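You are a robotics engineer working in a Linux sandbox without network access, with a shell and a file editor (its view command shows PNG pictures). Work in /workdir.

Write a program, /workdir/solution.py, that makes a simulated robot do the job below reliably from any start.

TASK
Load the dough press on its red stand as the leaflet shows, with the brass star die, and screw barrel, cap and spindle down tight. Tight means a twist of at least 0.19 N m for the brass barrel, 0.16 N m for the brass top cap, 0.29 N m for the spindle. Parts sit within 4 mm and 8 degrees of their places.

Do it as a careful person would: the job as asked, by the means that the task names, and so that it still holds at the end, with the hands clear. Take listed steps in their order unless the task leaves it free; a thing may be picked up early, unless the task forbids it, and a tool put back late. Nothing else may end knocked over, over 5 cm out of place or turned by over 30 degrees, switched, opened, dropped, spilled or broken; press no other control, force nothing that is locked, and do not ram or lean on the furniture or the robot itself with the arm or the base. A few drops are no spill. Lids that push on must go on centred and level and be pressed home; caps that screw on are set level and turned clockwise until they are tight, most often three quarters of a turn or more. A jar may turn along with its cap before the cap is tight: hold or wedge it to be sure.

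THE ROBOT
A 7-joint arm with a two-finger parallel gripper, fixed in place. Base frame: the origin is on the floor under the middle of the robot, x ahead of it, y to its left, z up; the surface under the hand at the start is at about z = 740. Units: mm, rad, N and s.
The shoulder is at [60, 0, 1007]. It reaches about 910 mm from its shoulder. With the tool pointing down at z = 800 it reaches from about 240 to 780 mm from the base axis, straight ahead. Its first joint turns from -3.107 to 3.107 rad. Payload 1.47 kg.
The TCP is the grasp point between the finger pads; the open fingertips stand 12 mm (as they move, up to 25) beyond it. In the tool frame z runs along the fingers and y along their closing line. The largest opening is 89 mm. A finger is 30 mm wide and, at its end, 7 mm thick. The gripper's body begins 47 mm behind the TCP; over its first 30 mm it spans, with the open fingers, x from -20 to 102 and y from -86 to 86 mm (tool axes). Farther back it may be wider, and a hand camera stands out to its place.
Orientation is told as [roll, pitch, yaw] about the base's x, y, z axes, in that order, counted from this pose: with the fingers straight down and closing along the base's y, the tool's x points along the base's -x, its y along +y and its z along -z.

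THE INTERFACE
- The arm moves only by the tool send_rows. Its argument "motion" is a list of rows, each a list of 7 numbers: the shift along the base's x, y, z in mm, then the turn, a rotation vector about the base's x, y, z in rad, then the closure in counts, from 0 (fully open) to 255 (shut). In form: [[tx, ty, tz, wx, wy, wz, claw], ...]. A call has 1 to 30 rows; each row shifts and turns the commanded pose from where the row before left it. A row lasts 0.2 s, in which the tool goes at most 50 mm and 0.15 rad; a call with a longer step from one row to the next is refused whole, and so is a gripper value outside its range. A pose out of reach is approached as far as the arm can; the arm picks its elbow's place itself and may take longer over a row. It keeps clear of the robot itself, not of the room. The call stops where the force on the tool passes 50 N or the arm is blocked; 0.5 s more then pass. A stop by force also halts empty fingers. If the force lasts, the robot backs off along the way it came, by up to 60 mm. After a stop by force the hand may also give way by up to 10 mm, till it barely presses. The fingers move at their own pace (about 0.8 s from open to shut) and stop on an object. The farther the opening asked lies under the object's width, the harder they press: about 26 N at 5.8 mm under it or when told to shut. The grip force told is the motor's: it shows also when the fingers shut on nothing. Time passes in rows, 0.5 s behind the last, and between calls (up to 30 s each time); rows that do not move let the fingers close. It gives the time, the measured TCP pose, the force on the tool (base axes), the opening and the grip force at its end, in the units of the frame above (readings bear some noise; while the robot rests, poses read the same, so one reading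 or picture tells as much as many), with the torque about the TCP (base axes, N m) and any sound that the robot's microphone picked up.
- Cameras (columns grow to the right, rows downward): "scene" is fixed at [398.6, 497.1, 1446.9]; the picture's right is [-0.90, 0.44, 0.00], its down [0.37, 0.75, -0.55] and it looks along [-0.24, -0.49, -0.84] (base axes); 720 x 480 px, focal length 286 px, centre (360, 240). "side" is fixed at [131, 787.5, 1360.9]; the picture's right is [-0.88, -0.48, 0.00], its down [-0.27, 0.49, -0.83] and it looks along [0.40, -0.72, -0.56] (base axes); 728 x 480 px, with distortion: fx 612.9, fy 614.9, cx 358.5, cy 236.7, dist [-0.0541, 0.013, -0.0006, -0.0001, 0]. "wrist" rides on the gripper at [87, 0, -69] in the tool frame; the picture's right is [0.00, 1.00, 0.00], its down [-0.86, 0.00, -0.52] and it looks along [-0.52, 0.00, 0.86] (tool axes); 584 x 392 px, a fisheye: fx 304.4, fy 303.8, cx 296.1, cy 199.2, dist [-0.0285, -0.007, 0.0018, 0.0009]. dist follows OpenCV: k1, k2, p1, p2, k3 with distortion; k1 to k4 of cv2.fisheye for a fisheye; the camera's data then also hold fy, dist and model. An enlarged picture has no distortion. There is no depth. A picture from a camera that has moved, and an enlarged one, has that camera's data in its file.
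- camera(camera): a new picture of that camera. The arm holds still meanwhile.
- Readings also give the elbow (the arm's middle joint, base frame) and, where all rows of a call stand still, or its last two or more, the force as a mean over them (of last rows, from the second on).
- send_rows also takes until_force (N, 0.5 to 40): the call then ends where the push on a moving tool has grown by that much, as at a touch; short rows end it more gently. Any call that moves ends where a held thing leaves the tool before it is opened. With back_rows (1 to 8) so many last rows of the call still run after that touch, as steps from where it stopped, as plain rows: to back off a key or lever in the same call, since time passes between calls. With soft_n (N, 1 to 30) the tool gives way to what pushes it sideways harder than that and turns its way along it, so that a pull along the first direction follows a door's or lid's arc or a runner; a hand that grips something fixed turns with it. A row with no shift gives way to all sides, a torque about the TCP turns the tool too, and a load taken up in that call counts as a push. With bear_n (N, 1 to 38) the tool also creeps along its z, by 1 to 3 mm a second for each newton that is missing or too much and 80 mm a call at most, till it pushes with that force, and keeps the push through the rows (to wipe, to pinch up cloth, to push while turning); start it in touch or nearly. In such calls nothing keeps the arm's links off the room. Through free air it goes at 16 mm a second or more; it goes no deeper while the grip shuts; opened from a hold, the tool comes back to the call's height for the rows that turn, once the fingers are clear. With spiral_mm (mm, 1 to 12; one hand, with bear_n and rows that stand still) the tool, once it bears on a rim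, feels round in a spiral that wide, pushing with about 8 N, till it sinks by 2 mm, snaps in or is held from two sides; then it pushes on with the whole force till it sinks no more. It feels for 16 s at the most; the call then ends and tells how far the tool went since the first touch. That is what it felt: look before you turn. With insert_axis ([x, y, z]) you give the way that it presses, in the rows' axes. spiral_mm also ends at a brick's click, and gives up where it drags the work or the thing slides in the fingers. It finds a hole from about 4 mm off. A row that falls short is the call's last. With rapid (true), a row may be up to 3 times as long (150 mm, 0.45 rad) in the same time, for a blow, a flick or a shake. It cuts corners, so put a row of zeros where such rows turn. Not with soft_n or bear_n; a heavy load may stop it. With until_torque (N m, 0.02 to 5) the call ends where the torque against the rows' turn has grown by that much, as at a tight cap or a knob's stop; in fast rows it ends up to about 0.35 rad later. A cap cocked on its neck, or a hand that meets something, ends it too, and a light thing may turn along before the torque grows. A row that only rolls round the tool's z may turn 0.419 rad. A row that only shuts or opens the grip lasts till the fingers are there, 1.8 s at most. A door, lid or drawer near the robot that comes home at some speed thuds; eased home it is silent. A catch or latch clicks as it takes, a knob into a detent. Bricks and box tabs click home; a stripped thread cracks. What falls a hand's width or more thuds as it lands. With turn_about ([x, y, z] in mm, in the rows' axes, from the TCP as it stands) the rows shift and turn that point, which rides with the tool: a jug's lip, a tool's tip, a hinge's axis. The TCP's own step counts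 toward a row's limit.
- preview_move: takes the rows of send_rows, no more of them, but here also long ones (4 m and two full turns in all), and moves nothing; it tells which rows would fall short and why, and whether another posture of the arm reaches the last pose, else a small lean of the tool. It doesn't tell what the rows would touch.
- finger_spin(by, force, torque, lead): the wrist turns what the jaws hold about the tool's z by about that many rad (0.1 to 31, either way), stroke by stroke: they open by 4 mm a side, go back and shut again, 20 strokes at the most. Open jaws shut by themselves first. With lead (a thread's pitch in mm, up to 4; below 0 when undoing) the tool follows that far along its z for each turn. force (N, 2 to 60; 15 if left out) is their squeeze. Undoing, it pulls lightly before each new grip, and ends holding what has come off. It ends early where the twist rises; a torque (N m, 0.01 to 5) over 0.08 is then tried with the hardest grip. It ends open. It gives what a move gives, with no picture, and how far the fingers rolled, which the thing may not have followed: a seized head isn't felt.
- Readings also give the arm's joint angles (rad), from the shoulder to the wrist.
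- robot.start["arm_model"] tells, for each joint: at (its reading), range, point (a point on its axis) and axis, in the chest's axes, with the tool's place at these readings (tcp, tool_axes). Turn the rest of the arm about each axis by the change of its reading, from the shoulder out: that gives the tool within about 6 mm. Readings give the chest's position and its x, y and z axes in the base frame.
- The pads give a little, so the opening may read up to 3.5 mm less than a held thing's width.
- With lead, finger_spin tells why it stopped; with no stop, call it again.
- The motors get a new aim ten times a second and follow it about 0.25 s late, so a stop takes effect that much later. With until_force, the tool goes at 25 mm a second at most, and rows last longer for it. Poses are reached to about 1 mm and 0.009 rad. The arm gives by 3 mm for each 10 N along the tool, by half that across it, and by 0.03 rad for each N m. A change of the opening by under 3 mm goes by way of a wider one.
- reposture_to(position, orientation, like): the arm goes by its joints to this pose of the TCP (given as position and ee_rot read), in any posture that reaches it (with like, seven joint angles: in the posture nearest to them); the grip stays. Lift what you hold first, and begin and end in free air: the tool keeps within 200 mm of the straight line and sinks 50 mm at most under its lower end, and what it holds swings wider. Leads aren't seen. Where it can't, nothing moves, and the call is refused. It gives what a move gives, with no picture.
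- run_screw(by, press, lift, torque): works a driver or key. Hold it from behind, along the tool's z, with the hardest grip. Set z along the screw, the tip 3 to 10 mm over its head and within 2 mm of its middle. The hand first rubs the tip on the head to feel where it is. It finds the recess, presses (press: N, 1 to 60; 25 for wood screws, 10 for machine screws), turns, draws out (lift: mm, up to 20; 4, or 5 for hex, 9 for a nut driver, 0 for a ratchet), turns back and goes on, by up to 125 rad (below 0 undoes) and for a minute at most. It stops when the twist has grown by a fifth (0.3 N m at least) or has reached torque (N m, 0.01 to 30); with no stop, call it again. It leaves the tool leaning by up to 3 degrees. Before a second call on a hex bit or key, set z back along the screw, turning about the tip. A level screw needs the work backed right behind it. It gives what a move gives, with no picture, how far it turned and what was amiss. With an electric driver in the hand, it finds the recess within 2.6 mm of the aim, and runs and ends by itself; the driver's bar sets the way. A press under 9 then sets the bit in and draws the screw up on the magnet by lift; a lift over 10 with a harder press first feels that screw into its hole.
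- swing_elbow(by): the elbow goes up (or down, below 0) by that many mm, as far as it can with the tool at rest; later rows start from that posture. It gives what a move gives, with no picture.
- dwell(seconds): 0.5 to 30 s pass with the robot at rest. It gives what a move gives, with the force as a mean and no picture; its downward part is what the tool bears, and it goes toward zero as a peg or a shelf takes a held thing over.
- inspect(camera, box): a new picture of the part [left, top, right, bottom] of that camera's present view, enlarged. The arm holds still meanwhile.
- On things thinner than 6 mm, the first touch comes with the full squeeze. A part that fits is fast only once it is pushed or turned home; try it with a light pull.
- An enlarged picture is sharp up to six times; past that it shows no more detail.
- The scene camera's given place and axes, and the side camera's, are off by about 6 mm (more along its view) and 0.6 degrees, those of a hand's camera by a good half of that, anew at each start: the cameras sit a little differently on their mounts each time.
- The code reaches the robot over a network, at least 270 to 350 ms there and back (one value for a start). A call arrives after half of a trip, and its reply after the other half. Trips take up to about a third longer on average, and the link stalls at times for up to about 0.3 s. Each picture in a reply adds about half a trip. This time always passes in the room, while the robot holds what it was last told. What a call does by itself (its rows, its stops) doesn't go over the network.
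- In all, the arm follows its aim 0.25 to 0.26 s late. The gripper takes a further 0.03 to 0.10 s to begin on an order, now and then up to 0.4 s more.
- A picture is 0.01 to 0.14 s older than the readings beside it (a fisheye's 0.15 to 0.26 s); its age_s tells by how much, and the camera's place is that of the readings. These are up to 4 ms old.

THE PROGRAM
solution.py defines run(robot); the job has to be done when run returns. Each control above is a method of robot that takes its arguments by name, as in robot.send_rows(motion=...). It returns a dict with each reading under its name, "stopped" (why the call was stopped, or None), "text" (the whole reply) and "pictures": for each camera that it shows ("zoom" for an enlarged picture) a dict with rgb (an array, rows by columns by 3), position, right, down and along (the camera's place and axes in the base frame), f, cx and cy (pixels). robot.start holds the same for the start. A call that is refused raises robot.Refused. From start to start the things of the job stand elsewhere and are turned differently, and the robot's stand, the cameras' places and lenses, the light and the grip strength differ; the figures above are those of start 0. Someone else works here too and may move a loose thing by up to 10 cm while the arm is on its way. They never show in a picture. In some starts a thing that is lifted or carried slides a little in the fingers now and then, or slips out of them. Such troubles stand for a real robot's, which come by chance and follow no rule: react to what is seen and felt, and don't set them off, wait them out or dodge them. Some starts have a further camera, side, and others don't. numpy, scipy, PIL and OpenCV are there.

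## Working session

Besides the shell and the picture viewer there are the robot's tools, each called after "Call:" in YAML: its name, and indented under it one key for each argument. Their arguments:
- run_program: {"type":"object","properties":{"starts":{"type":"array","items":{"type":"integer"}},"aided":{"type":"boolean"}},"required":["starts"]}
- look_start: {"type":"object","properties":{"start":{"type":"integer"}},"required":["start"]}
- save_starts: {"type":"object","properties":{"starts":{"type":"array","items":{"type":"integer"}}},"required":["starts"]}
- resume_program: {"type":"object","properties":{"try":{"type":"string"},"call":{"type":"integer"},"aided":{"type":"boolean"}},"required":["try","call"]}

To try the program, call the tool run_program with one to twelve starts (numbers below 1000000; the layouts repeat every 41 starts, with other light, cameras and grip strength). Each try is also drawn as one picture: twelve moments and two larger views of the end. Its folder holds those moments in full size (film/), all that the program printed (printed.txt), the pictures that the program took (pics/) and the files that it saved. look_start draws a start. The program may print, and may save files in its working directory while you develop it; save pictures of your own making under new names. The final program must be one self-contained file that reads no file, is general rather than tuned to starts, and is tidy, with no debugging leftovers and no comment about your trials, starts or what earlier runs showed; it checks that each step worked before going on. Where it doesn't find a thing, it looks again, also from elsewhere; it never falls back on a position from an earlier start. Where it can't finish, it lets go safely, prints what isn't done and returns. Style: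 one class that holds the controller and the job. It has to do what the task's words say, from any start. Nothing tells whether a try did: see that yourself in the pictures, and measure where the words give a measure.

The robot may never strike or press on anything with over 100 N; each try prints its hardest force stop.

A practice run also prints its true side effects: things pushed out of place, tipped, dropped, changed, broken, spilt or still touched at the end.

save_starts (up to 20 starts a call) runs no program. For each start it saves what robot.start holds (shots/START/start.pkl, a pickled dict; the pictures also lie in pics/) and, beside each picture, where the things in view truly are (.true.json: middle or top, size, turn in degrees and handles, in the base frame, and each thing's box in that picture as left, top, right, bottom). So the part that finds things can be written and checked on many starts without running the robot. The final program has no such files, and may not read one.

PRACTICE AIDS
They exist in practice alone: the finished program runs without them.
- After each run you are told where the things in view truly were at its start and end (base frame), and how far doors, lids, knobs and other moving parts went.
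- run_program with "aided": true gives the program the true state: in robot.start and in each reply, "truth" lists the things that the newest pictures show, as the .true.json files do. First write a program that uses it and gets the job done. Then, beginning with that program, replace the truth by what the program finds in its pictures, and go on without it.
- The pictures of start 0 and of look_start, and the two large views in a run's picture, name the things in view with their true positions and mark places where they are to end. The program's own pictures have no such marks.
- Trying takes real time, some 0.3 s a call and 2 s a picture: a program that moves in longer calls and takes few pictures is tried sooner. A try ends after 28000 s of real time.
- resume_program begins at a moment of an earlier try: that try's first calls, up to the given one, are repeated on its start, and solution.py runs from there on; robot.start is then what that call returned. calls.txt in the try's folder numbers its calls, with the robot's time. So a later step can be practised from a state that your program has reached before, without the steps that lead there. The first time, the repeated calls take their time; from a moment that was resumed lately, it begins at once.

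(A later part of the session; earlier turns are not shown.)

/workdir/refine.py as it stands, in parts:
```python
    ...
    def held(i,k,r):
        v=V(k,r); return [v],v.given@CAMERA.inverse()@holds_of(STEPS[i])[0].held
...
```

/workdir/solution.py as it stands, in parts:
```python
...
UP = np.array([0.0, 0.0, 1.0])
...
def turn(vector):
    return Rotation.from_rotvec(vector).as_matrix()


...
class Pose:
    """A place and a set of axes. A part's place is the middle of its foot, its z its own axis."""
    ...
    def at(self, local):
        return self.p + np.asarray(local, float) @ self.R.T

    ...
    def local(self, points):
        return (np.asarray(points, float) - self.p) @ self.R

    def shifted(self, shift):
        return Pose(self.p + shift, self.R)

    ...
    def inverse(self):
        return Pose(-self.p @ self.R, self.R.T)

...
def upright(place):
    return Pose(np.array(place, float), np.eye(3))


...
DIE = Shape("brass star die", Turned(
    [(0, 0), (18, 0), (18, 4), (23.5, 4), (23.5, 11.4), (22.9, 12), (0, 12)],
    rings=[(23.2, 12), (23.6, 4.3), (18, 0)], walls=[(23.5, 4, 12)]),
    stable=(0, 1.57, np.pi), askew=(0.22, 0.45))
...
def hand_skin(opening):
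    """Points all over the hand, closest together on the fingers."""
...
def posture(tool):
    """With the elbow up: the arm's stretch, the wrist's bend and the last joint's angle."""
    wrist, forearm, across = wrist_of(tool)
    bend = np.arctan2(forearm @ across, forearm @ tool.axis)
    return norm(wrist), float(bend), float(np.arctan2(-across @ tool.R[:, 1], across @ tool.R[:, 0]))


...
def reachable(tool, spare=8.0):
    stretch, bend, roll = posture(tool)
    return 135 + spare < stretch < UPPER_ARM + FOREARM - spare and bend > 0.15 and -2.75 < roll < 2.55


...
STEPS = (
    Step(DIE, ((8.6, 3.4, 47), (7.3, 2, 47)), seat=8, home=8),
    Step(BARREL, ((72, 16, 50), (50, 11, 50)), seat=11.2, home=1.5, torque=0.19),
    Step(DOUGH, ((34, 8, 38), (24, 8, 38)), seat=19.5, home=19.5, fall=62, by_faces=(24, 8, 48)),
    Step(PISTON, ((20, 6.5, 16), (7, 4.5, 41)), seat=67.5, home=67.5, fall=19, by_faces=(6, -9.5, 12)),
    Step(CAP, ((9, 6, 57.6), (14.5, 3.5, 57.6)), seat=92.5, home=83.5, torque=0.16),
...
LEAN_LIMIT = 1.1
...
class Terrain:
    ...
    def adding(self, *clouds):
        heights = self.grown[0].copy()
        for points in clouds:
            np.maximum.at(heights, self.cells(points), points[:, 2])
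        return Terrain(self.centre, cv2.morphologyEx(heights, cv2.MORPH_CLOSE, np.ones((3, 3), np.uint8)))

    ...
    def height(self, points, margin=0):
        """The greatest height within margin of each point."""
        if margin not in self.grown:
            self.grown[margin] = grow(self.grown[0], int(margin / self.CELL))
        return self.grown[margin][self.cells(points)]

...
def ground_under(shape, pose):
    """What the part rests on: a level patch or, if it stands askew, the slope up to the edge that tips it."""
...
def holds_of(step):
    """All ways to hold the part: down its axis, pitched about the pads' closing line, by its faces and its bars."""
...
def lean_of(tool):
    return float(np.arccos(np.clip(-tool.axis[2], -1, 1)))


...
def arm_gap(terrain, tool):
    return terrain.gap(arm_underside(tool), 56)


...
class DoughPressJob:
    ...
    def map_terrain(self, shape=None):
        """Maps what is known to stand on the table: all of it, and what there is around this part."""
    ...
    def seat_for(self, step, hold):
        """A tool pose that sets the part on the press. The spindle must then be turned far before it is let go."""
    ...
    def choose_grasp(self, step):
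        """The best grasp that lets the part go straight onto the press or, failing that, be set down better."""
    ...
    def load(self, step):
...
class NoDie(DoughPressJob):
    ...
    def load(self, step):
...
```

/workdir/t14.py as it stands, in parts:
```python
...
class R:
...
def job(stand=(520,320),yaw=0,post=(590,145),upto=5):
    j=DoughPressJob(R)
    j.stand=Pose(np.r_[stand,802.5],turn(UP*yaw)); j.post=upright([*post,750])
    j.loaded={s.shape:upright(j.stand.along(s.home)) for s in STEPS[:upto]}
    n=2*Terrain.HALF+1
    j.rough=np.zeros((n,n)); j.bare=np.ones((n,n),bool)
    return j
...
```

Call:
run_program:
  starts: [582,589,596]
  aided: true

```text
start 582: the program ran to its end; ended at 447 s after 189 calls; force stops 0; side effects: none; picture: runs/053_start582/film.png
truly, at the start (base frame, mm): brass star die middle [416.0, 322.0, 746.0], turned 160.0 degrees; dough roll middle [320.0, 244.0, 764.0], turned -109.0 degrees; white piston middle [666.0, 63.0, 760.0], turned 49.0 degrees; brass barrel middle [589.0, 522.0, 797.0], turned 111.0 degrees; brass top cap middle [487.0, -40.0, 760.0], turned 144.0 degrees; spindle middle [619.0, 141.0, 796.0], turned -92.0 degrees; steel ribbon die middle [473.0, 540.0, 755.0], turned -101.0 degrees; die board middle [514.0, 489.0, 745.0], turned -101.0 degrees
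truly, at the end (base frame, mm): brass star die middle [520.0, 321.0, 816.0], turned 141.0 degrees; dough roll middle [320.0, 244.0, 764.0], turned -109.0 degrees; white piston middle [666.0, 63.0, 760.0], turned 49.0 degrees; brass barrel middle [520.0, 320.0, 860.0], turned -19.0 degrees; brass top cap middle [487.0, -40.0, 760.0], turned 144.0 degrees; spindle middle [619.0, 141.0, 796.0], turned -92.0 degrees; spindle board middle [574.0, 143.0, 765.0], turned -92.0 degrees; die board middle [514.0, 489.0, 745.0], turned -101.0 degrees; steel ribbon die middle [473.0, 540.0, 755.0], turned -101.0 degrees; steel saucer middle [473.0, -43.0, 746.0], turned 80.0 degrees; press leaflet middle [851.0, 301.0, 873.0], turned -90.0 degrees; orange laddu middle [490.0, 640.0, 763.0], turned -176.0 degrees
Trying again: the brass star die slipped out.
Stopped, as enough. Not done: brass barrel, dough roll, white piston, brass top cap, spindle.

start 589: the program ran to its end; ended at 413 s after 171 calls; force stops 0; side effects: none; picture: runs/053_start589/film.png
truly, at the start (base frame, mm): brass star die middle [414.0, 162.0, 746.0], turned 26.0 degrees; dough roll middle [610.0, -140.0, 764.0], turned -140.0 degrees; white piston middle [697.0, 266.0, 753.0], turned 118.0 degrees; brass barrel middle [558.0, 492.0, 797.0], turned 66.0 degrees; brass top cap middle [435.0, 40.0, 752.0], turned -42.0 degrees; spindle middle [627.0, 89.0, 796.0], turned -89.0 degrees; steel ribbon die middle [465.0, 503.0, 755.0], turned -90.0 degrees; die board middle [515.0, 461.0, 745.0], turned -90.0 degrees; orange laddu middle [490.0, 590.0, 763.0], turned -176.0 degrees; cup of fried rings middle [563.0, 590.0, 760.0], turned -35.0 degrees; orange laddu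 middle [490.0, 663.0, 763.0], turned 137.0 degrees; cup of fried rings middle [563.0, 663.0, 760.0], turned -82.0 degrees
truly, at the end (base frame, mm): brass star die middle [520.0, 270.0, 816.0], turned 31.0 degrees; dough roll middle [610.0, -140.0, 764.0], turned -140.0 degrees; white piston middle [697.0, 266.0, 753.0], turned 118.0 degrees; brass barrel middle [520.0, 271.0, 860.0], turned -70.0 degrees; brass top cap middle [435.0, 40.0, 752.0], turned -42.0 degrees; spindle middle [627.0, 89.0, 796.0], turned -89.0 degrees; spindle board middle [582.0, 88.0, 765.0], turned -89.0 degrees; die board middle [515.0, 461.0, 745.0], turned -90.0 degrees; steel ribbon die middle [465.0, 503.0, 755.0], turned -90.0 degrees; steel saucer middle [515.0, -75.0, 746.0], turned 90.0 degrees; press leaflet middle [851.0, 249.0, 873.0], turned -93.0 degrees; orange laddu middle [490.0, 590.0, 763.0], turned -176.0 degrees
Stopped, as enough. Not done: brass barrel, dough roll, white piston, brass top cap, spindle.

start 596: the program ran to its end; ended at 899 s after 369 calls; force stops 0; side effects: none; picture: runs/053_start596/film.png
truly, at the start (base frame, mm): brass star die middle [677.0, 297.0, 746.0], turned -40.0 degrees; dough roll middle [508.0, -109.0, 764.0], turned -140.0 degrees; white piston middle [398.0, 409.0, 753.0], turned 51.0 degrees; brass barrel middle [608.0, 529.0, 797.0], turned 33.0 degrees; brass top cap middle [433.0, 131.0, 752.0], turned 91.0 degrees; spindle middle [658.0, 145.0, 796.0], turned -83.0 degrees; steel saucer middle [515.0, -25.0, 746.0], turned 90.0 degrees; spindle board middle [614.0, 140.0, 765.0], turned -83.0 degrees
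truly, at the end (base frame, mm): brass star die middle [520.0, 319.0, 816.0], turned -36.0 degrees; dough roll middle [508.0, -109.0, 764.0], turned -140.0 degrees; white piston middle [398.0, 409.0, 753.0], turned 51.0 degrees; brass barrel middle [520.0, 320.0, 860.0], turned -148.0 degrees; brass top cap middle [433.0, 131.0, 752.0], turned 91.0 degrees; spindle middle [658.0, 145.0, 796.0], turned -83.0 degrees; spindle board middle [614.0, 140.0, 765.0], turned -83.0 degrees; die board middle [566.0, 477.0, 745.0], turned -98.0 degrees; steel ribbon die middle [523.0, 526.0, 755.0], turned -98.0 degrees; steel saucer middle [515.0, -25.0, 746.0], turned 90.0 degrees; press leaflet middle [828.0, 157.0, 873.0], turned -91.0 degrees; orange laddu middle [490.0, 640.0, 763.0], turned -176.0 degrees
Trying again: the brass barrel didn't come up.
Trying again: the fingers can't get at the brass star die.
Trying again: the fingers can't get at the brass star die.
Trying again: the fingers can't get at the brass star die.
Trying again: the fingers can't get at the brass star die.
Trying again: the fingers can't get at the brass star die.
Trying again: the fingers can't get at the brass star die.
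Trying again: the fingers can't get at the brass star die.
Trying again: the fingers can't get at the brass star die.
Trying again: the fingers can't get at the brass star die.
Trying again: the fingers can't get at the brass star die.
Trying again: the fingers can't get at the brass star die.
Trying again: the fingers can't get at the brass star die.
Trying again: the fingers can't get at the brass star die.
Trying again: the fingers can't get at the brass star die.
Trying again: the fingers can't get at the brass star die.
Trying again: the fingers can't get at the brass star die.
Trying again: the fingers can't get at the brass star die.
Trying again: the fingers can't get at the brass star die.
Trying again: the fingers can't get at the brass star die.
Trying again: the fingers can't get at the brass star die.
Trying again: the fingers can't get at the brass star die.
Trying again: the fingers can't get at the brass star die.
Trying again: the fingers can't get at the brass star die.
Trying again: the fingers can't get at the brass star die.
Trying again: the fingers can't get at the brass star die.
Trying again: the fingers can't get at the brass star die.
Trying again: the fingers can't get at the brass star die.
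Stopped, as enough. Not done: brass barrel, dough roll, white piston, brass top cap, spindle.
```

```bash
cd /workdir; for d in $(ls -d runs/*_start582 runs/*_start589 runs/*_start596); do echo == $d; awk '/die check red 1/{f=1} /LOADED/{f=0} f' $d/log.txt | grep -v '^TRUTH\|^elbow\|^pregrasp\|^ee_rot\|^wrist_t\|^chest\|^joint\|^examine\|star die' | sed 's/; the commanded.*got//' | cut -c1-160 | head -14; done
```

```text
== runs/053_start582
die check red 1.00 gold 0.00 [0.84 0.18] [0.2  0.25] [151.  53.  40.]
grasp hold 0.00 lean 0.00 open 64 via None crowd 0.0 risk 0.00 [502.45   1.     0.05]
gripped 49.5 [0.71 0.85 1.52] [1.8, 3.1, 1.5] [ 0.3   0.39  0.35  1.77 -0.15  1.    0.16]
UNDO None [520.0, 320.2, 896.1] [2.9, -0.3, -1.3]
lift stop stopped in row 3: the force on the tool changed by as much a [-0.3  0.  -0.1] [0.8, -1.3, -0.5] 49.5
held tied 0.89 0.2 level 0.88 -> [0.89 0.45 1.63] 0.0 [0.6 0.0 0.1 t0/0]
set down brass barrel 0 lean 0.00 [408.51   0.71  -0.01] [302.47 413.99   0.  ]
set on short 0.9 [-217.07   93.    -61.42] True [-0.8, -1.0, -3.5] 49.5
grasp hold 0.00 lean 0.00 open 61 via None crowd 0.0 risk 0.29 [404.83   0.57   0.35]
gripped 46.7 [ 1.19  2.46 -0.36] [0.1, -0.6, -0.3] [ 0.55  0.38  0.18  2.19 -0.12  0.58  0.44]
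STOP stopped in row 7: the held thing left the tool; the commanded pose is now the measured one 302.4 [487.2, 321.7, 877.1] [0.5, -0.6, 0.0]
grasp hold 0.00 lean 0.00 open 61 via None crowd 0.0 risk 0.66 [405.6    0.57   0.25]
gripped 46.6 [-2.1   0.61 -0.55] [-0.3, 0.2, 0.3] [ 0.53  0.38  0.21  2.2  -0.13  0.57  0.34]
held tied 0.99 1.5 level 0.91 -> [-0.3   0.2  -0.11] 1.5 [0.7 -0.4 -0.5 t2/0]
== runs/053_start589
die check red 1.00 gold 0.00 [0.82 0.24] [0.21 0.28] [140.  51.  35.]
grasp hold 0.00 lean 0.00 open 64 via None crowd 0.0 risk 0.00 [476.28   0.96   0.01]
gripped 48.8 [ 0.29 -0.01  1.  ] [-0.1, 0.3, -0.4] [-0.    0.34  0.59  1.89 -0.22  0.98  0.16]
UNDO None [520.2, 270.0, 897.0] [0.3, 1.1, -2.6]
lift stop stopped in row 4: the force on the tool changed by as much a [-0.7  0.7  5.4] [-2.2, -1.0, 4.4] 48.4
lift stop stopped in row 4: the force on the tool changed by as much a [-0.3  0.3  5.3] [0.1, 0.1, -1.1] 48.4
held tied 0.76 0.8 slid 0.88 0.3 0.2 level 0.71 -> [ 0.22 -0.15  9.81] 0.8 [0.2 0.5 -0.4 t1/0]
held tied 0.77 0.1 level 0.75 -> [ 0.01 -0.16 -0.01] 0.0 [-0.0 -0.3 -0.9 t0/1]
set down brass barrel 0 lean 0.01 [405.43   0.71  -0.02] [307.72 410.39   0.  ]
set on short -0.5 [-212.79  140.77  -62.94] True [0.6, 0.4, -3.0] 48.4
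grasp hold 0.00 lean 0.00 open 61 via None crowd 0.0 risk 0.04 [313.63   0.46  -0.55]
gripped 46.9 [ 0.59 -0.46 -0.62] [-0.1, -0.4, 0.6] [ 0.27  0.15  0.15  2.54 -0.05  0.46 -0.51]
held tied 1.00 1.6 level 0.90 -> [ 0.   -0.1   0.05] 1.6 [0.5 -0.1 -0.2 t1/0]
set on short 0.1 [0.07 0.03 8.11] True [0.3, 0.3, 0.8] 46.9
== runs/053_start596
die check red 1.00 gold 0.00 [0.85 0.23] [0.22 0.3 ] [138.  47.  31.]
grasp hold 0.00 lean 0.00 open 64 via None crowd 0.0 risk 0.00 [501.63   1.     0.06]
gripped 48.8 [0.54 0.24 0.44] [0.4, 0.5, -0.5] [ 0.29  0.39  0.36  1.78 -0.16  1.    0.17]
UNDO None [519.2, 320.5, 896.5] [-1.2, 0.7, -0.4]
lift stop stopped in row 3: the force on the tool changed by as much a [0.2 0.  0.1] [0.0, 1.3, -0.5] 48.8
lift stop stopped in row 3: the force on the tool changed by as much a [ 0.2  0.  -0.7] [1.1, 2.3, -3.4] 48.8
lift stop stopped in row 3: the force on the tool changed by as much a [ 0.3 -0.2 -1.7] [1.5, 2.2, -4.0] 48.8
MISHAP the brass barrel didn't come up 204.5
on press brass barrel [0.26 0.28 9.31] tilt 0.0 sup 0.97 col 0.84 [-0.4 0.0 0.8 t0/0]
die check red 1.00 gold 0.00 [0.85 0.23] [0.22 0.3 ] [149.  51.  35.]
grasp hold 0.00 lean 0.00 open 64 via None crowd 0.0 risk 0.02 [501.89   1.    -0.95]
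gripped 49.5 [ 0.58 -0.24  1.1 ] [1.1, -2.4, 2.7] [ 0.11  0.43  0.58  1.77 -0.27  1.02 -0.77]
UNDO None [519.4, 319.9, 896.7] [0.2, -0.6, 0.3]
lift stop stopped in row 3: the force on the tool changed by as much a [-0.5 -0.4  1.3] [-2.2, -1.8, 1.7] 49.5
```

```bash
cd /workdir; awk '/set down/{f=1} /LOADED/{f=0} f' runs/053_start596/log.txt | grep -v '^TRUTH\|^elbow\|^MISHAP' | cut -c1-150 | (head -12; echo ...; tail -9); grep -m3 'examine\|grasp' runs/048_start514/log.txt; cat > t26.py <<'P'
import pickle,glob,numpy as np,solution as S,time
from solution import *
from t14 import job
np.set_printoptions(suppress=True,precision=2)
S.log=print
d=pickle.load(open(sorted(glob.glob('runs/053_start596/table_*.pkl'))[-1],'rb'))
j=job(d['stand'][0][:2],post=(658,145),upto=0); j.stand=Pose(*d['stand']); j.rough=d['rough'].astype(float); j.bare=d['bare']
j.loose={s.shape:Pose(*d['loose'][s.shape.name]) for s in STEPS if s.shape.name in d['loose']}
print({s.name:p.p for s,p in j.loose.items()}, j.stand.R[:,0])
pose=j.loose[DIE]=upright([677,297,739.5]); j.map_terrain(DIE)
try: j.choose_grasp(STEPS[0])
except Mishap as m: print(m)
step=STEPS[0]; shape=DIE
around=j.around.adding(ground_under(shape,pose)); res=[]
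for yaw in np.linspace(0,2*np.pi,36,endpoint=False):
  part=pose@Pose(np.zeros(3),turn(UP*yaw))
  for hold in holds_of(step):
    tool=part@hold.held.inverse()
    if lean_of(tool)<LEAN_LIMIT and reachable(tool) and reachable(tool.shifted(-tool.axis*hold.standoff)):
        back=tool.shifted(-tool.axis*hold.standoff); op=hold.width+7
        sw=np.vstack([tool.at(hand_skin(op)),tool.at(hand_skin(hold.width)),back.at(hand_skin(op))])
        gaps=sw[:,2]-around.height(sw,2); k=gaps.argmin()
        res.append((gaps[k],hold,tool,sw[k]))
for g,hold,tool,w in sorted(res,key=lambda r:-r[0])[:10]:
    print(f'{g:.1f}',hold.width,f'{hold.cost:.2f} lean {lean_of(tool):.2f}',tool.p,tool.axis,np.array(posture(tool)),f'{arm_gap(around,tool):.0f}',w.round(),tool.local(w).round(),j.seat_for(step,hold) is not None)
P
python t26.py
```

```text
set down brass barrel 0 lean 0.01 [302.76   0.62   0.  ] [323.37 263.72   0.  ]
set on short 2.2 [-195.58  -55.72  -60.82] True [0.2, -0.2, -4.2] 49.5
examine brass barrel [-0.3 0.0 2.2 t0/0] [-0.4 -0.4 0.7 t0/0] sup 0.96 col 0.97
on press brass star die [ 0.23  1.19 -5.42] tilt 7.6 sup 0.59 col 0.30 [-157.4 23.9 65.6 t8/0]
on press brass star die [-0.38  0.88 -5.44] tilt 7.2 sup 0.58 col 0.23 [-158.0 23.6 65.5 t7/0]
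examine brass star die [-157.6 22.7 71.0 t0/0] [-157.4 24.0 65.4 t7/0] sup 0.61 col 0.31
examine brass star die [-348.7 -30.4 11.5 t19/0] [-351.2 -27.0 7.9 t25/0] sup 0.96 col 1.00
examine brass star die [-351.2 -27.0 7.9 t25/0] [-348.5 -29.0 8.1 t23/0] sup 0.97 col 1.00
examine brass star die [-348.5 -29.0 8.1 t23/0] [-348.4 -29.6 9.0 t22/0] sup 0.98 col 1.00
examine brass star die [-348.4 -29.6 9.0 t22/0] [-348.6 -28.9 8.7 t23/0] sup 0.97 col 1.00
examine brass star die [-348.6 -28.9 8.7 t23/0] [-346.8 -32.5 8.4 t25/0] sup 0.96 col 1.00
examine brass star die [-346.8 -32.5 8.4 t25/0] [-349.5 -28.2 9.0 t23/0] sup 0.98 col 1.00
...
examine brass star die [0.6 0.3 -0.5 t1/0] [0.2 0.6 0.6 t0/0] sup 0.99 col 0.99
grasp hold 0.00 lean 0.00 open 61 via None crowd 0.0 risk 0.50 [609.27   1.04  -2.61]
pregrasp [-0.4 1.1 1.2 t0/0] 0.99 [0.3 0.8 0.5 t0/0] 1.00
{'brass star die': array([676.68, 297.68, 741.88]), 'brass barrel': array([323.59, 262.96, 741.53]), 'dough roll': array([ 508.83, -109.29,  742.95]), 'white piston': array([397.21, 408.99, 742.09]), 'brass top cap': array([432.43, 131.42, 741.9 ]), 'spindle': array([659.05, 147.25, 752.2 ])} [ 1.   -0.04  0.  ]
grasp hold 0.00 lean 0.00 open 61 via None crowd 0.0 risk 0.35 [608.82   1.04  -2.69]
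4.8 47 0.60 lean 0.00 [677.   297.   768.25] [ 0.  0. -1.] [608.82   1.04  -2.69] 147 [693. 320. 745.] [-16.  24.  23.] True
4.8 47 0.60 lean 0.00 [677.   297.   768.25] [ 0.  0. -1.] [608.82   1.04  -2.17] 147 [703. 309. 745.] [-16.  24.  23.] True
4.8 47 0.60 lean 0.00 [677.   297.   768.25] [ 0.  0. -1.] [608.82   1.04  -2.34] 147 [700. 314. 745.] [-16.  24.  23.] True
4.8 47 0.60 lean 0.00 [677.   297.   768.25] [ 0.  0. -1.] [608.82   1.04  -2.52] 147 [697. 317. 745.] [-16.  24.  23.] True
4.7 47 0.00 lean 0.00 [677.   297.   768.15] [ 0.  0. -1.] [608.82   1.04  -2.69] 147 [693. 320. 745.] [-16.  24.  23.] True
4.7 47 0.00 lean 0.00 [677.   297.   768.15] [ 0.  0. -1.] [608.82   1.04  -2.17] 147 [703. 309. 745.] [-16.  24.  23.] True
4.7 47 0.00 lean 0.00 [677.   297.   768.15] [ 0.  0. -1.] [608.82   1.04  -2.34] 147 [700. 314. 745.] [-16.  24.  23.] True
4.7 47 0.00 lean 0.00 [677.   297.   768.15] [ 0.  0. -1.] [608.82   1.04  -2.52] 147 [697. 317. 745.] [-16.  24.  23.] True
4.3 47 1.11 lean 0.17 [686.08 297.   770.19] [ 0.17  0.   -0.98] [579.55   0.76  -2.61] 134 [674. 320. 744.] [16. 24. 23.] True
4.3 47 1.11 lean 0.17 [671.17 303.95 770.19] [-0.11  0.13 -0.98] [618.32   1.14  -1.94] 169 [697. 310. 744.] [-16.  23.  23.] True
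```

```bash
cd /workdir && ls; cat mk.sh; wc -l src/*.py; cat src/d_find.py
```

```text
base.py
col.py
dev.py
he1.npy
lg.sh
log.txt
lst.py
m1.npy
meas.py
mech.py
mech_head.py
mk.sh
mnt.py
mont.py
par.sh
pics
refine.py
runs
sh.sh
sheet.py
shots
solution.py
src
src_bak_0
src_bak_1
src_bak_2
src_bak_3
start0
state3.pkl
t.py
t10.py
t11.py
t12.py
t13.py
t14.py
t15.py
t16.py
t17.py
t18.py
t19.py
t2.py
t20.py
t21.py
t22.py
t23.py
t24.py
t25.py
t26.py
t3.py
t4.py
t5.py
t6.py
t7.py
t8.py
t9.py
v
x_back.py
x_bar.py
x_drop.py
x_drop2.py
x_e1.py
x_end.py
x_nodie.py
x_push.py
x_ramp.py
x_ramp2.py
x_res.py
x_res2.py
x_spin.py
zm.py
#!/bin/bash
# ./mk.sh = dev build, ./mk.sh final = stripped build
cd /workdir
if [ "$1" = final ]; then cat src/[a-g]_*.py | grep -v '#DEV' | cat -s > /tmp/s.py; python - <<'P'
import re
t=open('/tmp/s.py').read()
t=re.sub(r'\n\n(?=(class |def |@|# -----))', '\n\n\n', t)
t=re.sub(r'(# -{20,}[^\n]*\n)\n\n', r'\1\n', t)
open('/workdir/solution.py','w').write(t)
P
else cat src/[a-g]_*.py > solution.py; fi
python -c "import solution"; rm -f log.txt; wc -l solution.py
  118 src/a_geom.py
  140 src/b_shapes.py
  218 src/c_view.py
  235 src/d_find.py
  129 src/e_hand.py
  203 src/f_plan.py
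  768 src/g_job.py
 1811 total
# ---------------------------------------------------------------- finding things in wide pictures

PLATE_TOP = TABLE + 62
PLATE = np.array([36.0, 60.0])
SLIGHT_TILT = 0.05


def on_plane(view, image, grid, height, outside=0.0):
    """The image laid out on the level plane at this height."""
    pixels = view.project(grid + UP * height)
    flat = sample(image, pixels)
    flat[~view.shows(pixels)] = outside
    return flat


def peaks(score, grid, apart, least):
    """The places where the score has a summit, the highest first, as (score, place)."""
    size = 2 * int(apart / (grid[1, 0, 0] - grid[0, 0, 0])) + 1
    rows, cols = np.nonzero((score >= ndimage.maximum_filter(score, size)) & (score > least))
    found = []
    for k in np.argsort(-score[rows, cols]):
        place = grid[rows[k], cols[k]]
        if all(norm(place - other) > apart for _, other in found):
            found.append((float(score[rows[k], cols[k]]), place))
    return found


def redness(view):
    red, yellow = cv2.split(hue_of(view.tone))
    return ramp(red - 0.8 * np.maximum(yellow, 0), 0.15, 0.35)


def wood_hue(views):
    return np.median(np.vstack([hue_of(view.tone[::8, ::8]).reshape(-1, 2) for view in views]), axis=0)


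def colour_map(view, colour, wood):
    """How far each pixel has this colour. Hues count from the table's, which takes out the colour cast."""
    red, yellow = cv2.split(hue_of(view.tone) - wood)
    light = view.tone[..., 0] - np.median(view.tone[::8, ::8, 0])
    if colour == "gold":
        return ramp(yellow - 0.5 * red, 0.15, 0.3) * ramp(yellow, 0.1, 0.25)
    if colour == "yellow":
        return ramp(yellow - 1.5 * red, 0.45, 0.6) * ramp(yellow, 0.42, 0.55)
    if colour == "white":
        return ramp(np.hypot(red + 0.18, (yellow + 0.24) * 0.7), 0.14, 0.08) * ramp(light, -0.8, -0.5)
    return ramp(0.8 * red - yellow, 0.06, 0.11) * ramp(np.abs(red - 0.04), 0.19, 0.12) * ramp(light, -0.05, -0.25)


def neck_scores(view, grid):
    """For each place, how much it looks like a ring on a red plate."""
    cell = grid[1, 0, 0] - grid[0, 0, 0]
    off = np.linalg.norm(ground_grid([0, 0], cell * (40 // cell), cell), axis=2)

    def mean(image, where):
        return cv2.filter2D(image, -1, (where / where.sum()).astype(np.float32))

    red = redness(view)
    plate, top = on_plane(view, red, grid, PLATE_TOP), on_plane(view, red, grid, PLATE_TOP + NECK.height, 1.0)
    around, ring, inside = mean(plate, np.abs(off - 35) < 4), mean(top, np.abs(off - 22.3) < 2.6), mean(top, off < 14)
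    return around * (1 - ring) * (0.6 + 0.4 * inside)


def plate_scores(view, place, yaws):
    """For each yaw, how well the red patch round this place matches the stand's top plate."""
    local = ground_grid([0, 0], 78, 2)
    red = on_plane(view, redness(view), local + place * [1, 1, 0], PLATE_TOP)
    scores = []
    for yaw in yaws:
        beyond = (np.abs(local @ turn(UP * yaw))[..., :2] - PLATE).max(2)
        inside = (beyond < -2) & (np.linalg.norm(local, axis=2) > 31)
        scores.append(red[inside].mean() - 0.6 * red[(beyond > 3) & (beyond < 14)].mean())
    return np.array(scores)


def stand_candidates(views):
    """Where the foot of the stand's neck may be, the likeliest place first."""
    grid = ground_grid([200, 0], 780, 3)
    found = []
    for view in views:
        for score, place in peaks(neck_scores(view, grid), grid, 50, 0.15)[:6]:
            found.append((score * plate_scores(view, place, np.arange(24) * np.pi / 24).max(), place + UP * PLATE_TOP))
    merged = []
    for _, place in sorted(found, key=lambda entry: -entry[0]):
        if all(norm(place - other) > 40 for _, other in merged):
            merged.append((sum(score for score, other in found if norm(place - other) < 40), place))
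    return [place for score, place in sorted(merged, key=lambda entry: -entry[0]) if score > 0.35]


def locate_neck(place, views, mount):
    """Fits the neck's place and the hand camera's offset together, from each view's own sighting."""
    sightings = []
    for view in views:
        guesses = [upright(place + unit(place - view.pose.p) * farther) for farther in range(-18, 19, 3)]
        fits = [fit_outline(NECK, guess, [view], (1.5, 1, 0.6, 0.5), level=True)
                for guess in search_outline(NECK, guesses, [view], 18, keep=4)]
        fit = max(fits, key=lambda fit: fit.support)
        sightings.append((view.pose.local(fit.pose.along(NECK.height)), fit.support ** 4))

    def misses(values):
        mount[:] = values[3:]
        seen = []
        for view, (sighted, weight) in zip(views, sightings):
            top = view.pose.local(values[:3] + UP * NECK.height)
            seen += [*(weight * np.cross(unit(top), sighted) / 0.2), weight * (norm(top) - norm(sighted)) / 3]
        return np.r_[seen, (values[2] - PLATE_TOP) / 3, mount / MOUNT_SPREAD]

    values = least_squares(misses, np.r_[place, mount], x_scale=np.r_[1, 1, 1, MOUNT_SPREAD], loss="soft_l1").x
    mount[:] = values[3:]
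    return fit_outline(NECK, upright(values[:3]), views, (1, 0.6, 0.5, 0.5), level=True, mount=mount)


def views_of(shape, centre, views):
    """The views that show most of a part at this place."""
    return [view for view in views if view.shows(view.project(centre), 0.3 * shape.reach * view.scale(centre))]


def identify(shape, place, views, floor, hidden=None, known=()):
    """The pose near place that best explains the views, among the known ones and the ways the part may rest."""
    guesses = shape.resting_poses(place, floor, shape.stable + shape.askew)
    ranked = search_outline(shape, guesses, views, 18, range(-1, 13, 2), None, hidden)
    guesses = [*known, *ranked[:5]]
    if known:
        guesses += [next(guess for guess in ranked if abs(guess.tilt - tilt) < 0.01) for tilt in shape.stable]
    return max((fit_outline(shape, guess, views, hidden=hidden) for guess in guesses), key=lambda fit: fit.merit)


def identify_anyhow(shape, places, views, hidden, others, wood, to_beat):
    """The best pose near these places at any tilt, for a part that has fallen onto or against the others."""
    poses, fits, rises = shape.resting_poses(UP, TABLE, np.linspace(0, np.pi, 13)), [to_beat], range(-8, 9, 2)
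    for place in places:
        guesses = [pose.shifted(place - pose.at(shape.mark)) for pose in poses]
        guesses = search_outline(shape, guesses, views, 24, rises, 6, hidden, others)
        if len(shape.bodies) > 1:
            guesses = [guess.turned(guess.axis * roll, guess.p) for guess, roll in product(guesses, YAWS[:12])]
            guesses = search_outline(shape, guesses, views, 10, rises, 6, hidden, others)
        fits += [fit_outline(shape, guess, views, hidden=hidden) for guess in guesses]
    return max(fits, key=lambda fit: fit.merit * colour_share(shape, fit.pose, views, wood, hidden) ** 2)


def fit_held(shape, thought, height, tool, view, hidden):
    """The part's pose in the fingers. It may have slid between the pads, and pitched about their closing line.

    One picture tells its distance poorly, so a slide across the fingers is believed only where it clearly shows.
    """
    pinch, (sideways, closing, _) = thought.along(height), tool.R.T
    between = [(h, thought.along(h), closing, 0.7) for h in (0, shape.height)]

    def best(pitches, slides, ties, keep):
        guesses = [thought.turned(closing * pitch, pinch).shifted(sideways * slide - UP * sunk)
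                   for pitch, slide, sunk in product(pitches, slides, (0, 5, 10, 15))]
        guesses = [thought] + search_outline(shape, guesses, [view], 4, range(-3, 4), keep, hidden)
        fits = [fit_outline(shape, guess, [view], (2, 1.2, 0.8, 0.5), hidden=hidden, ties=ties) for guess in guesses]
        return max(fits, key=lambda fit: fit.support - 0.005 * norm(fit.pose.along(height) - pinch)
                   - 0.3 * angle_between(fit.pose.axis, thought.axis))

    ties = between + [(height, pinch, sideways, 1.0)]
    fit = best(np.linspace(-0.6, 0.6, 25), [0], ties, 6)
    log(f'held tied {fit.support:.2f} {np.degrees(angle_between(fit.pose.axis, thought.axis)):.1f}', end=' ')  #DEV
    if fit.support < (0.7 if norm(fit.pose.along(height) - pinch) < 2 else 0.88):
        slid = best(np.linspace(-0.6, 0.6, 17), range(-15, 16, 5), between, 10)
        log(f'slid {slid.support:.2f} {np.degrees(angle_between(slid.pose.axis, thought.axis)):.1f} {(slid.pose.along(height) - pinch) @ sideways:.1f}', end=' ')  #DEV
        if slid.support > fit.support + (0.06 if abs((slid.pose.along(height) - pinch) @ sideways) > 2 else 0.15):
            return slid
    if angle_between(fit.pose.axis, thought.axis) < SLIGHT_TILT:
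        guess = fit.pose.turned(swing(fit.pose.axis, thought.axis), fit.pose.along(height))
        level = fit_outline(shape, guess, [view], (1.2, 0.8, 0.5), level=True, hidden=hidden, ties=ties[2:])
        log(f'level {level.support:.2f}', end=' ')  #DEV
        if level.support > fit.support - 0.04:
            return level
    return fit


def colour_share(shape, pose, views, wood, hidden=None):
    """How much of the part that can be seen has its colour, in the view with the least glare."""
    shares = [0.0]
    for view in views:
        points = pose.at(shape.mark + 0.85 * (shape.coloured - shape.mark))
        points = points[~hidden(points, view.pose.p)] if hidden else points
        if len(points):
            shares.append(float(sample(colour_map(view, shape.colour, wood), view.project(points)[None]).mean()))
    return max(shares)


def colour_spots(shape, views, wood, grid, floors, known):
    """Places on these floors with the part's colour, the best first, leaving out what the known things explain."""
    maps = [colour_map(view, shape.colour, wood) for view in views]
    for view, image in zip(views, maps):
        for points in known:
            pixels = view.project(points)
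            if view.shows(pixels).any():
                cv2.fillConvexPoly(image, cv2.convexHull(pixels.astype(np.int32)), 0)
    spread = 0.45 * np.linalg.norm(shape.coloured - shape.mark, axis=1).max() / (grid[1, 0, 0] - grid[0, 0, 0])
    spots, poses = [], shape.resting_poses(UP, 0, shape.stable)
    for height in {5 * round((floor + pose.at(shape.mark)[2]) / 5 + 1) for floor, pose in product(floors, poses)}:
        layers = np.array([on_plane(view, image, grid, height, np.nan) for view, image in zip(views, maps)])
        seen, layers = np.isfinite(layers).sum(0), np.nan_to_num(layers)
        agreed = (layers.max(0) * layers.sum(0) / np.maximum(seen, 1) * (seen > 1)).astype(np.float32)
        score = cv2.GaussianBlur(agreed, (0, 0), spread) - 0.9 * cv2.GaussianBlur(agreed, (0, 0), 2.2 * spread)
        spots += [(value, place + UP * height) for value, place in peaks(score, grid, 20, 0.03)]
    places = []
    for _, place in sorted(spots, key=lambda spot: -spot[0]):
        if all(norm((place - other)[:2]) > 18 for other in places):
            places.append(place)
    return places


def best_sighting(shape, views, wood, spots):
    """The pose that suits the part best in outline and colour, from the spots (place, floor), or None."""
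    best, best_merit = None, 0.0
    for place, floor in spots:
        near = views_of(shape, place, views)
        if len(near) > 1:
            fit = identify(shape, place, near, floor)
            share = colour_share(shape, fit.pose, near, wood)
            if fit.support > 0.45 and share > 0.4 and fit.merit * share > best_merit:
                best, best_merit = fit.pose, fit.merit * share
                if fit.support * share > 0.7:
                    break
    return best


def table_maps(views, grid, wood):
    """For each place on the table: how strong an edge most views show there, and whether they show bare wood."""
    strips = []
    for strip in np.array_split(grid, 16):
        flats = np.array([on_plane(view, view.tone, strip, TABLE + 5, np.nan) for view in views])
        edges = np.sqrt(sum((slope ** 2).sum(3) for slope in np.gradient(flats, axis=(1, 2))))
        layers = np.stack([edges, np.linalg.norm(hue_of(flats) - wood, axis=3)], -1)
        strips.append(np.ma.median(np.ma.masked_invalid(layers), axis=0).filled(9.0))
    edge, tint = cv2.split(np.vstack(strips))
    rough = ramp(edge / (grid[1, 0, 0] - grid[0, 0, 0]), 0.03, 0.06)
    return rough, (cv2.blur(rough, (5, 5)) < 0.15) & (cv2.blur(tint, (5, 5)) < 0.17)
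```

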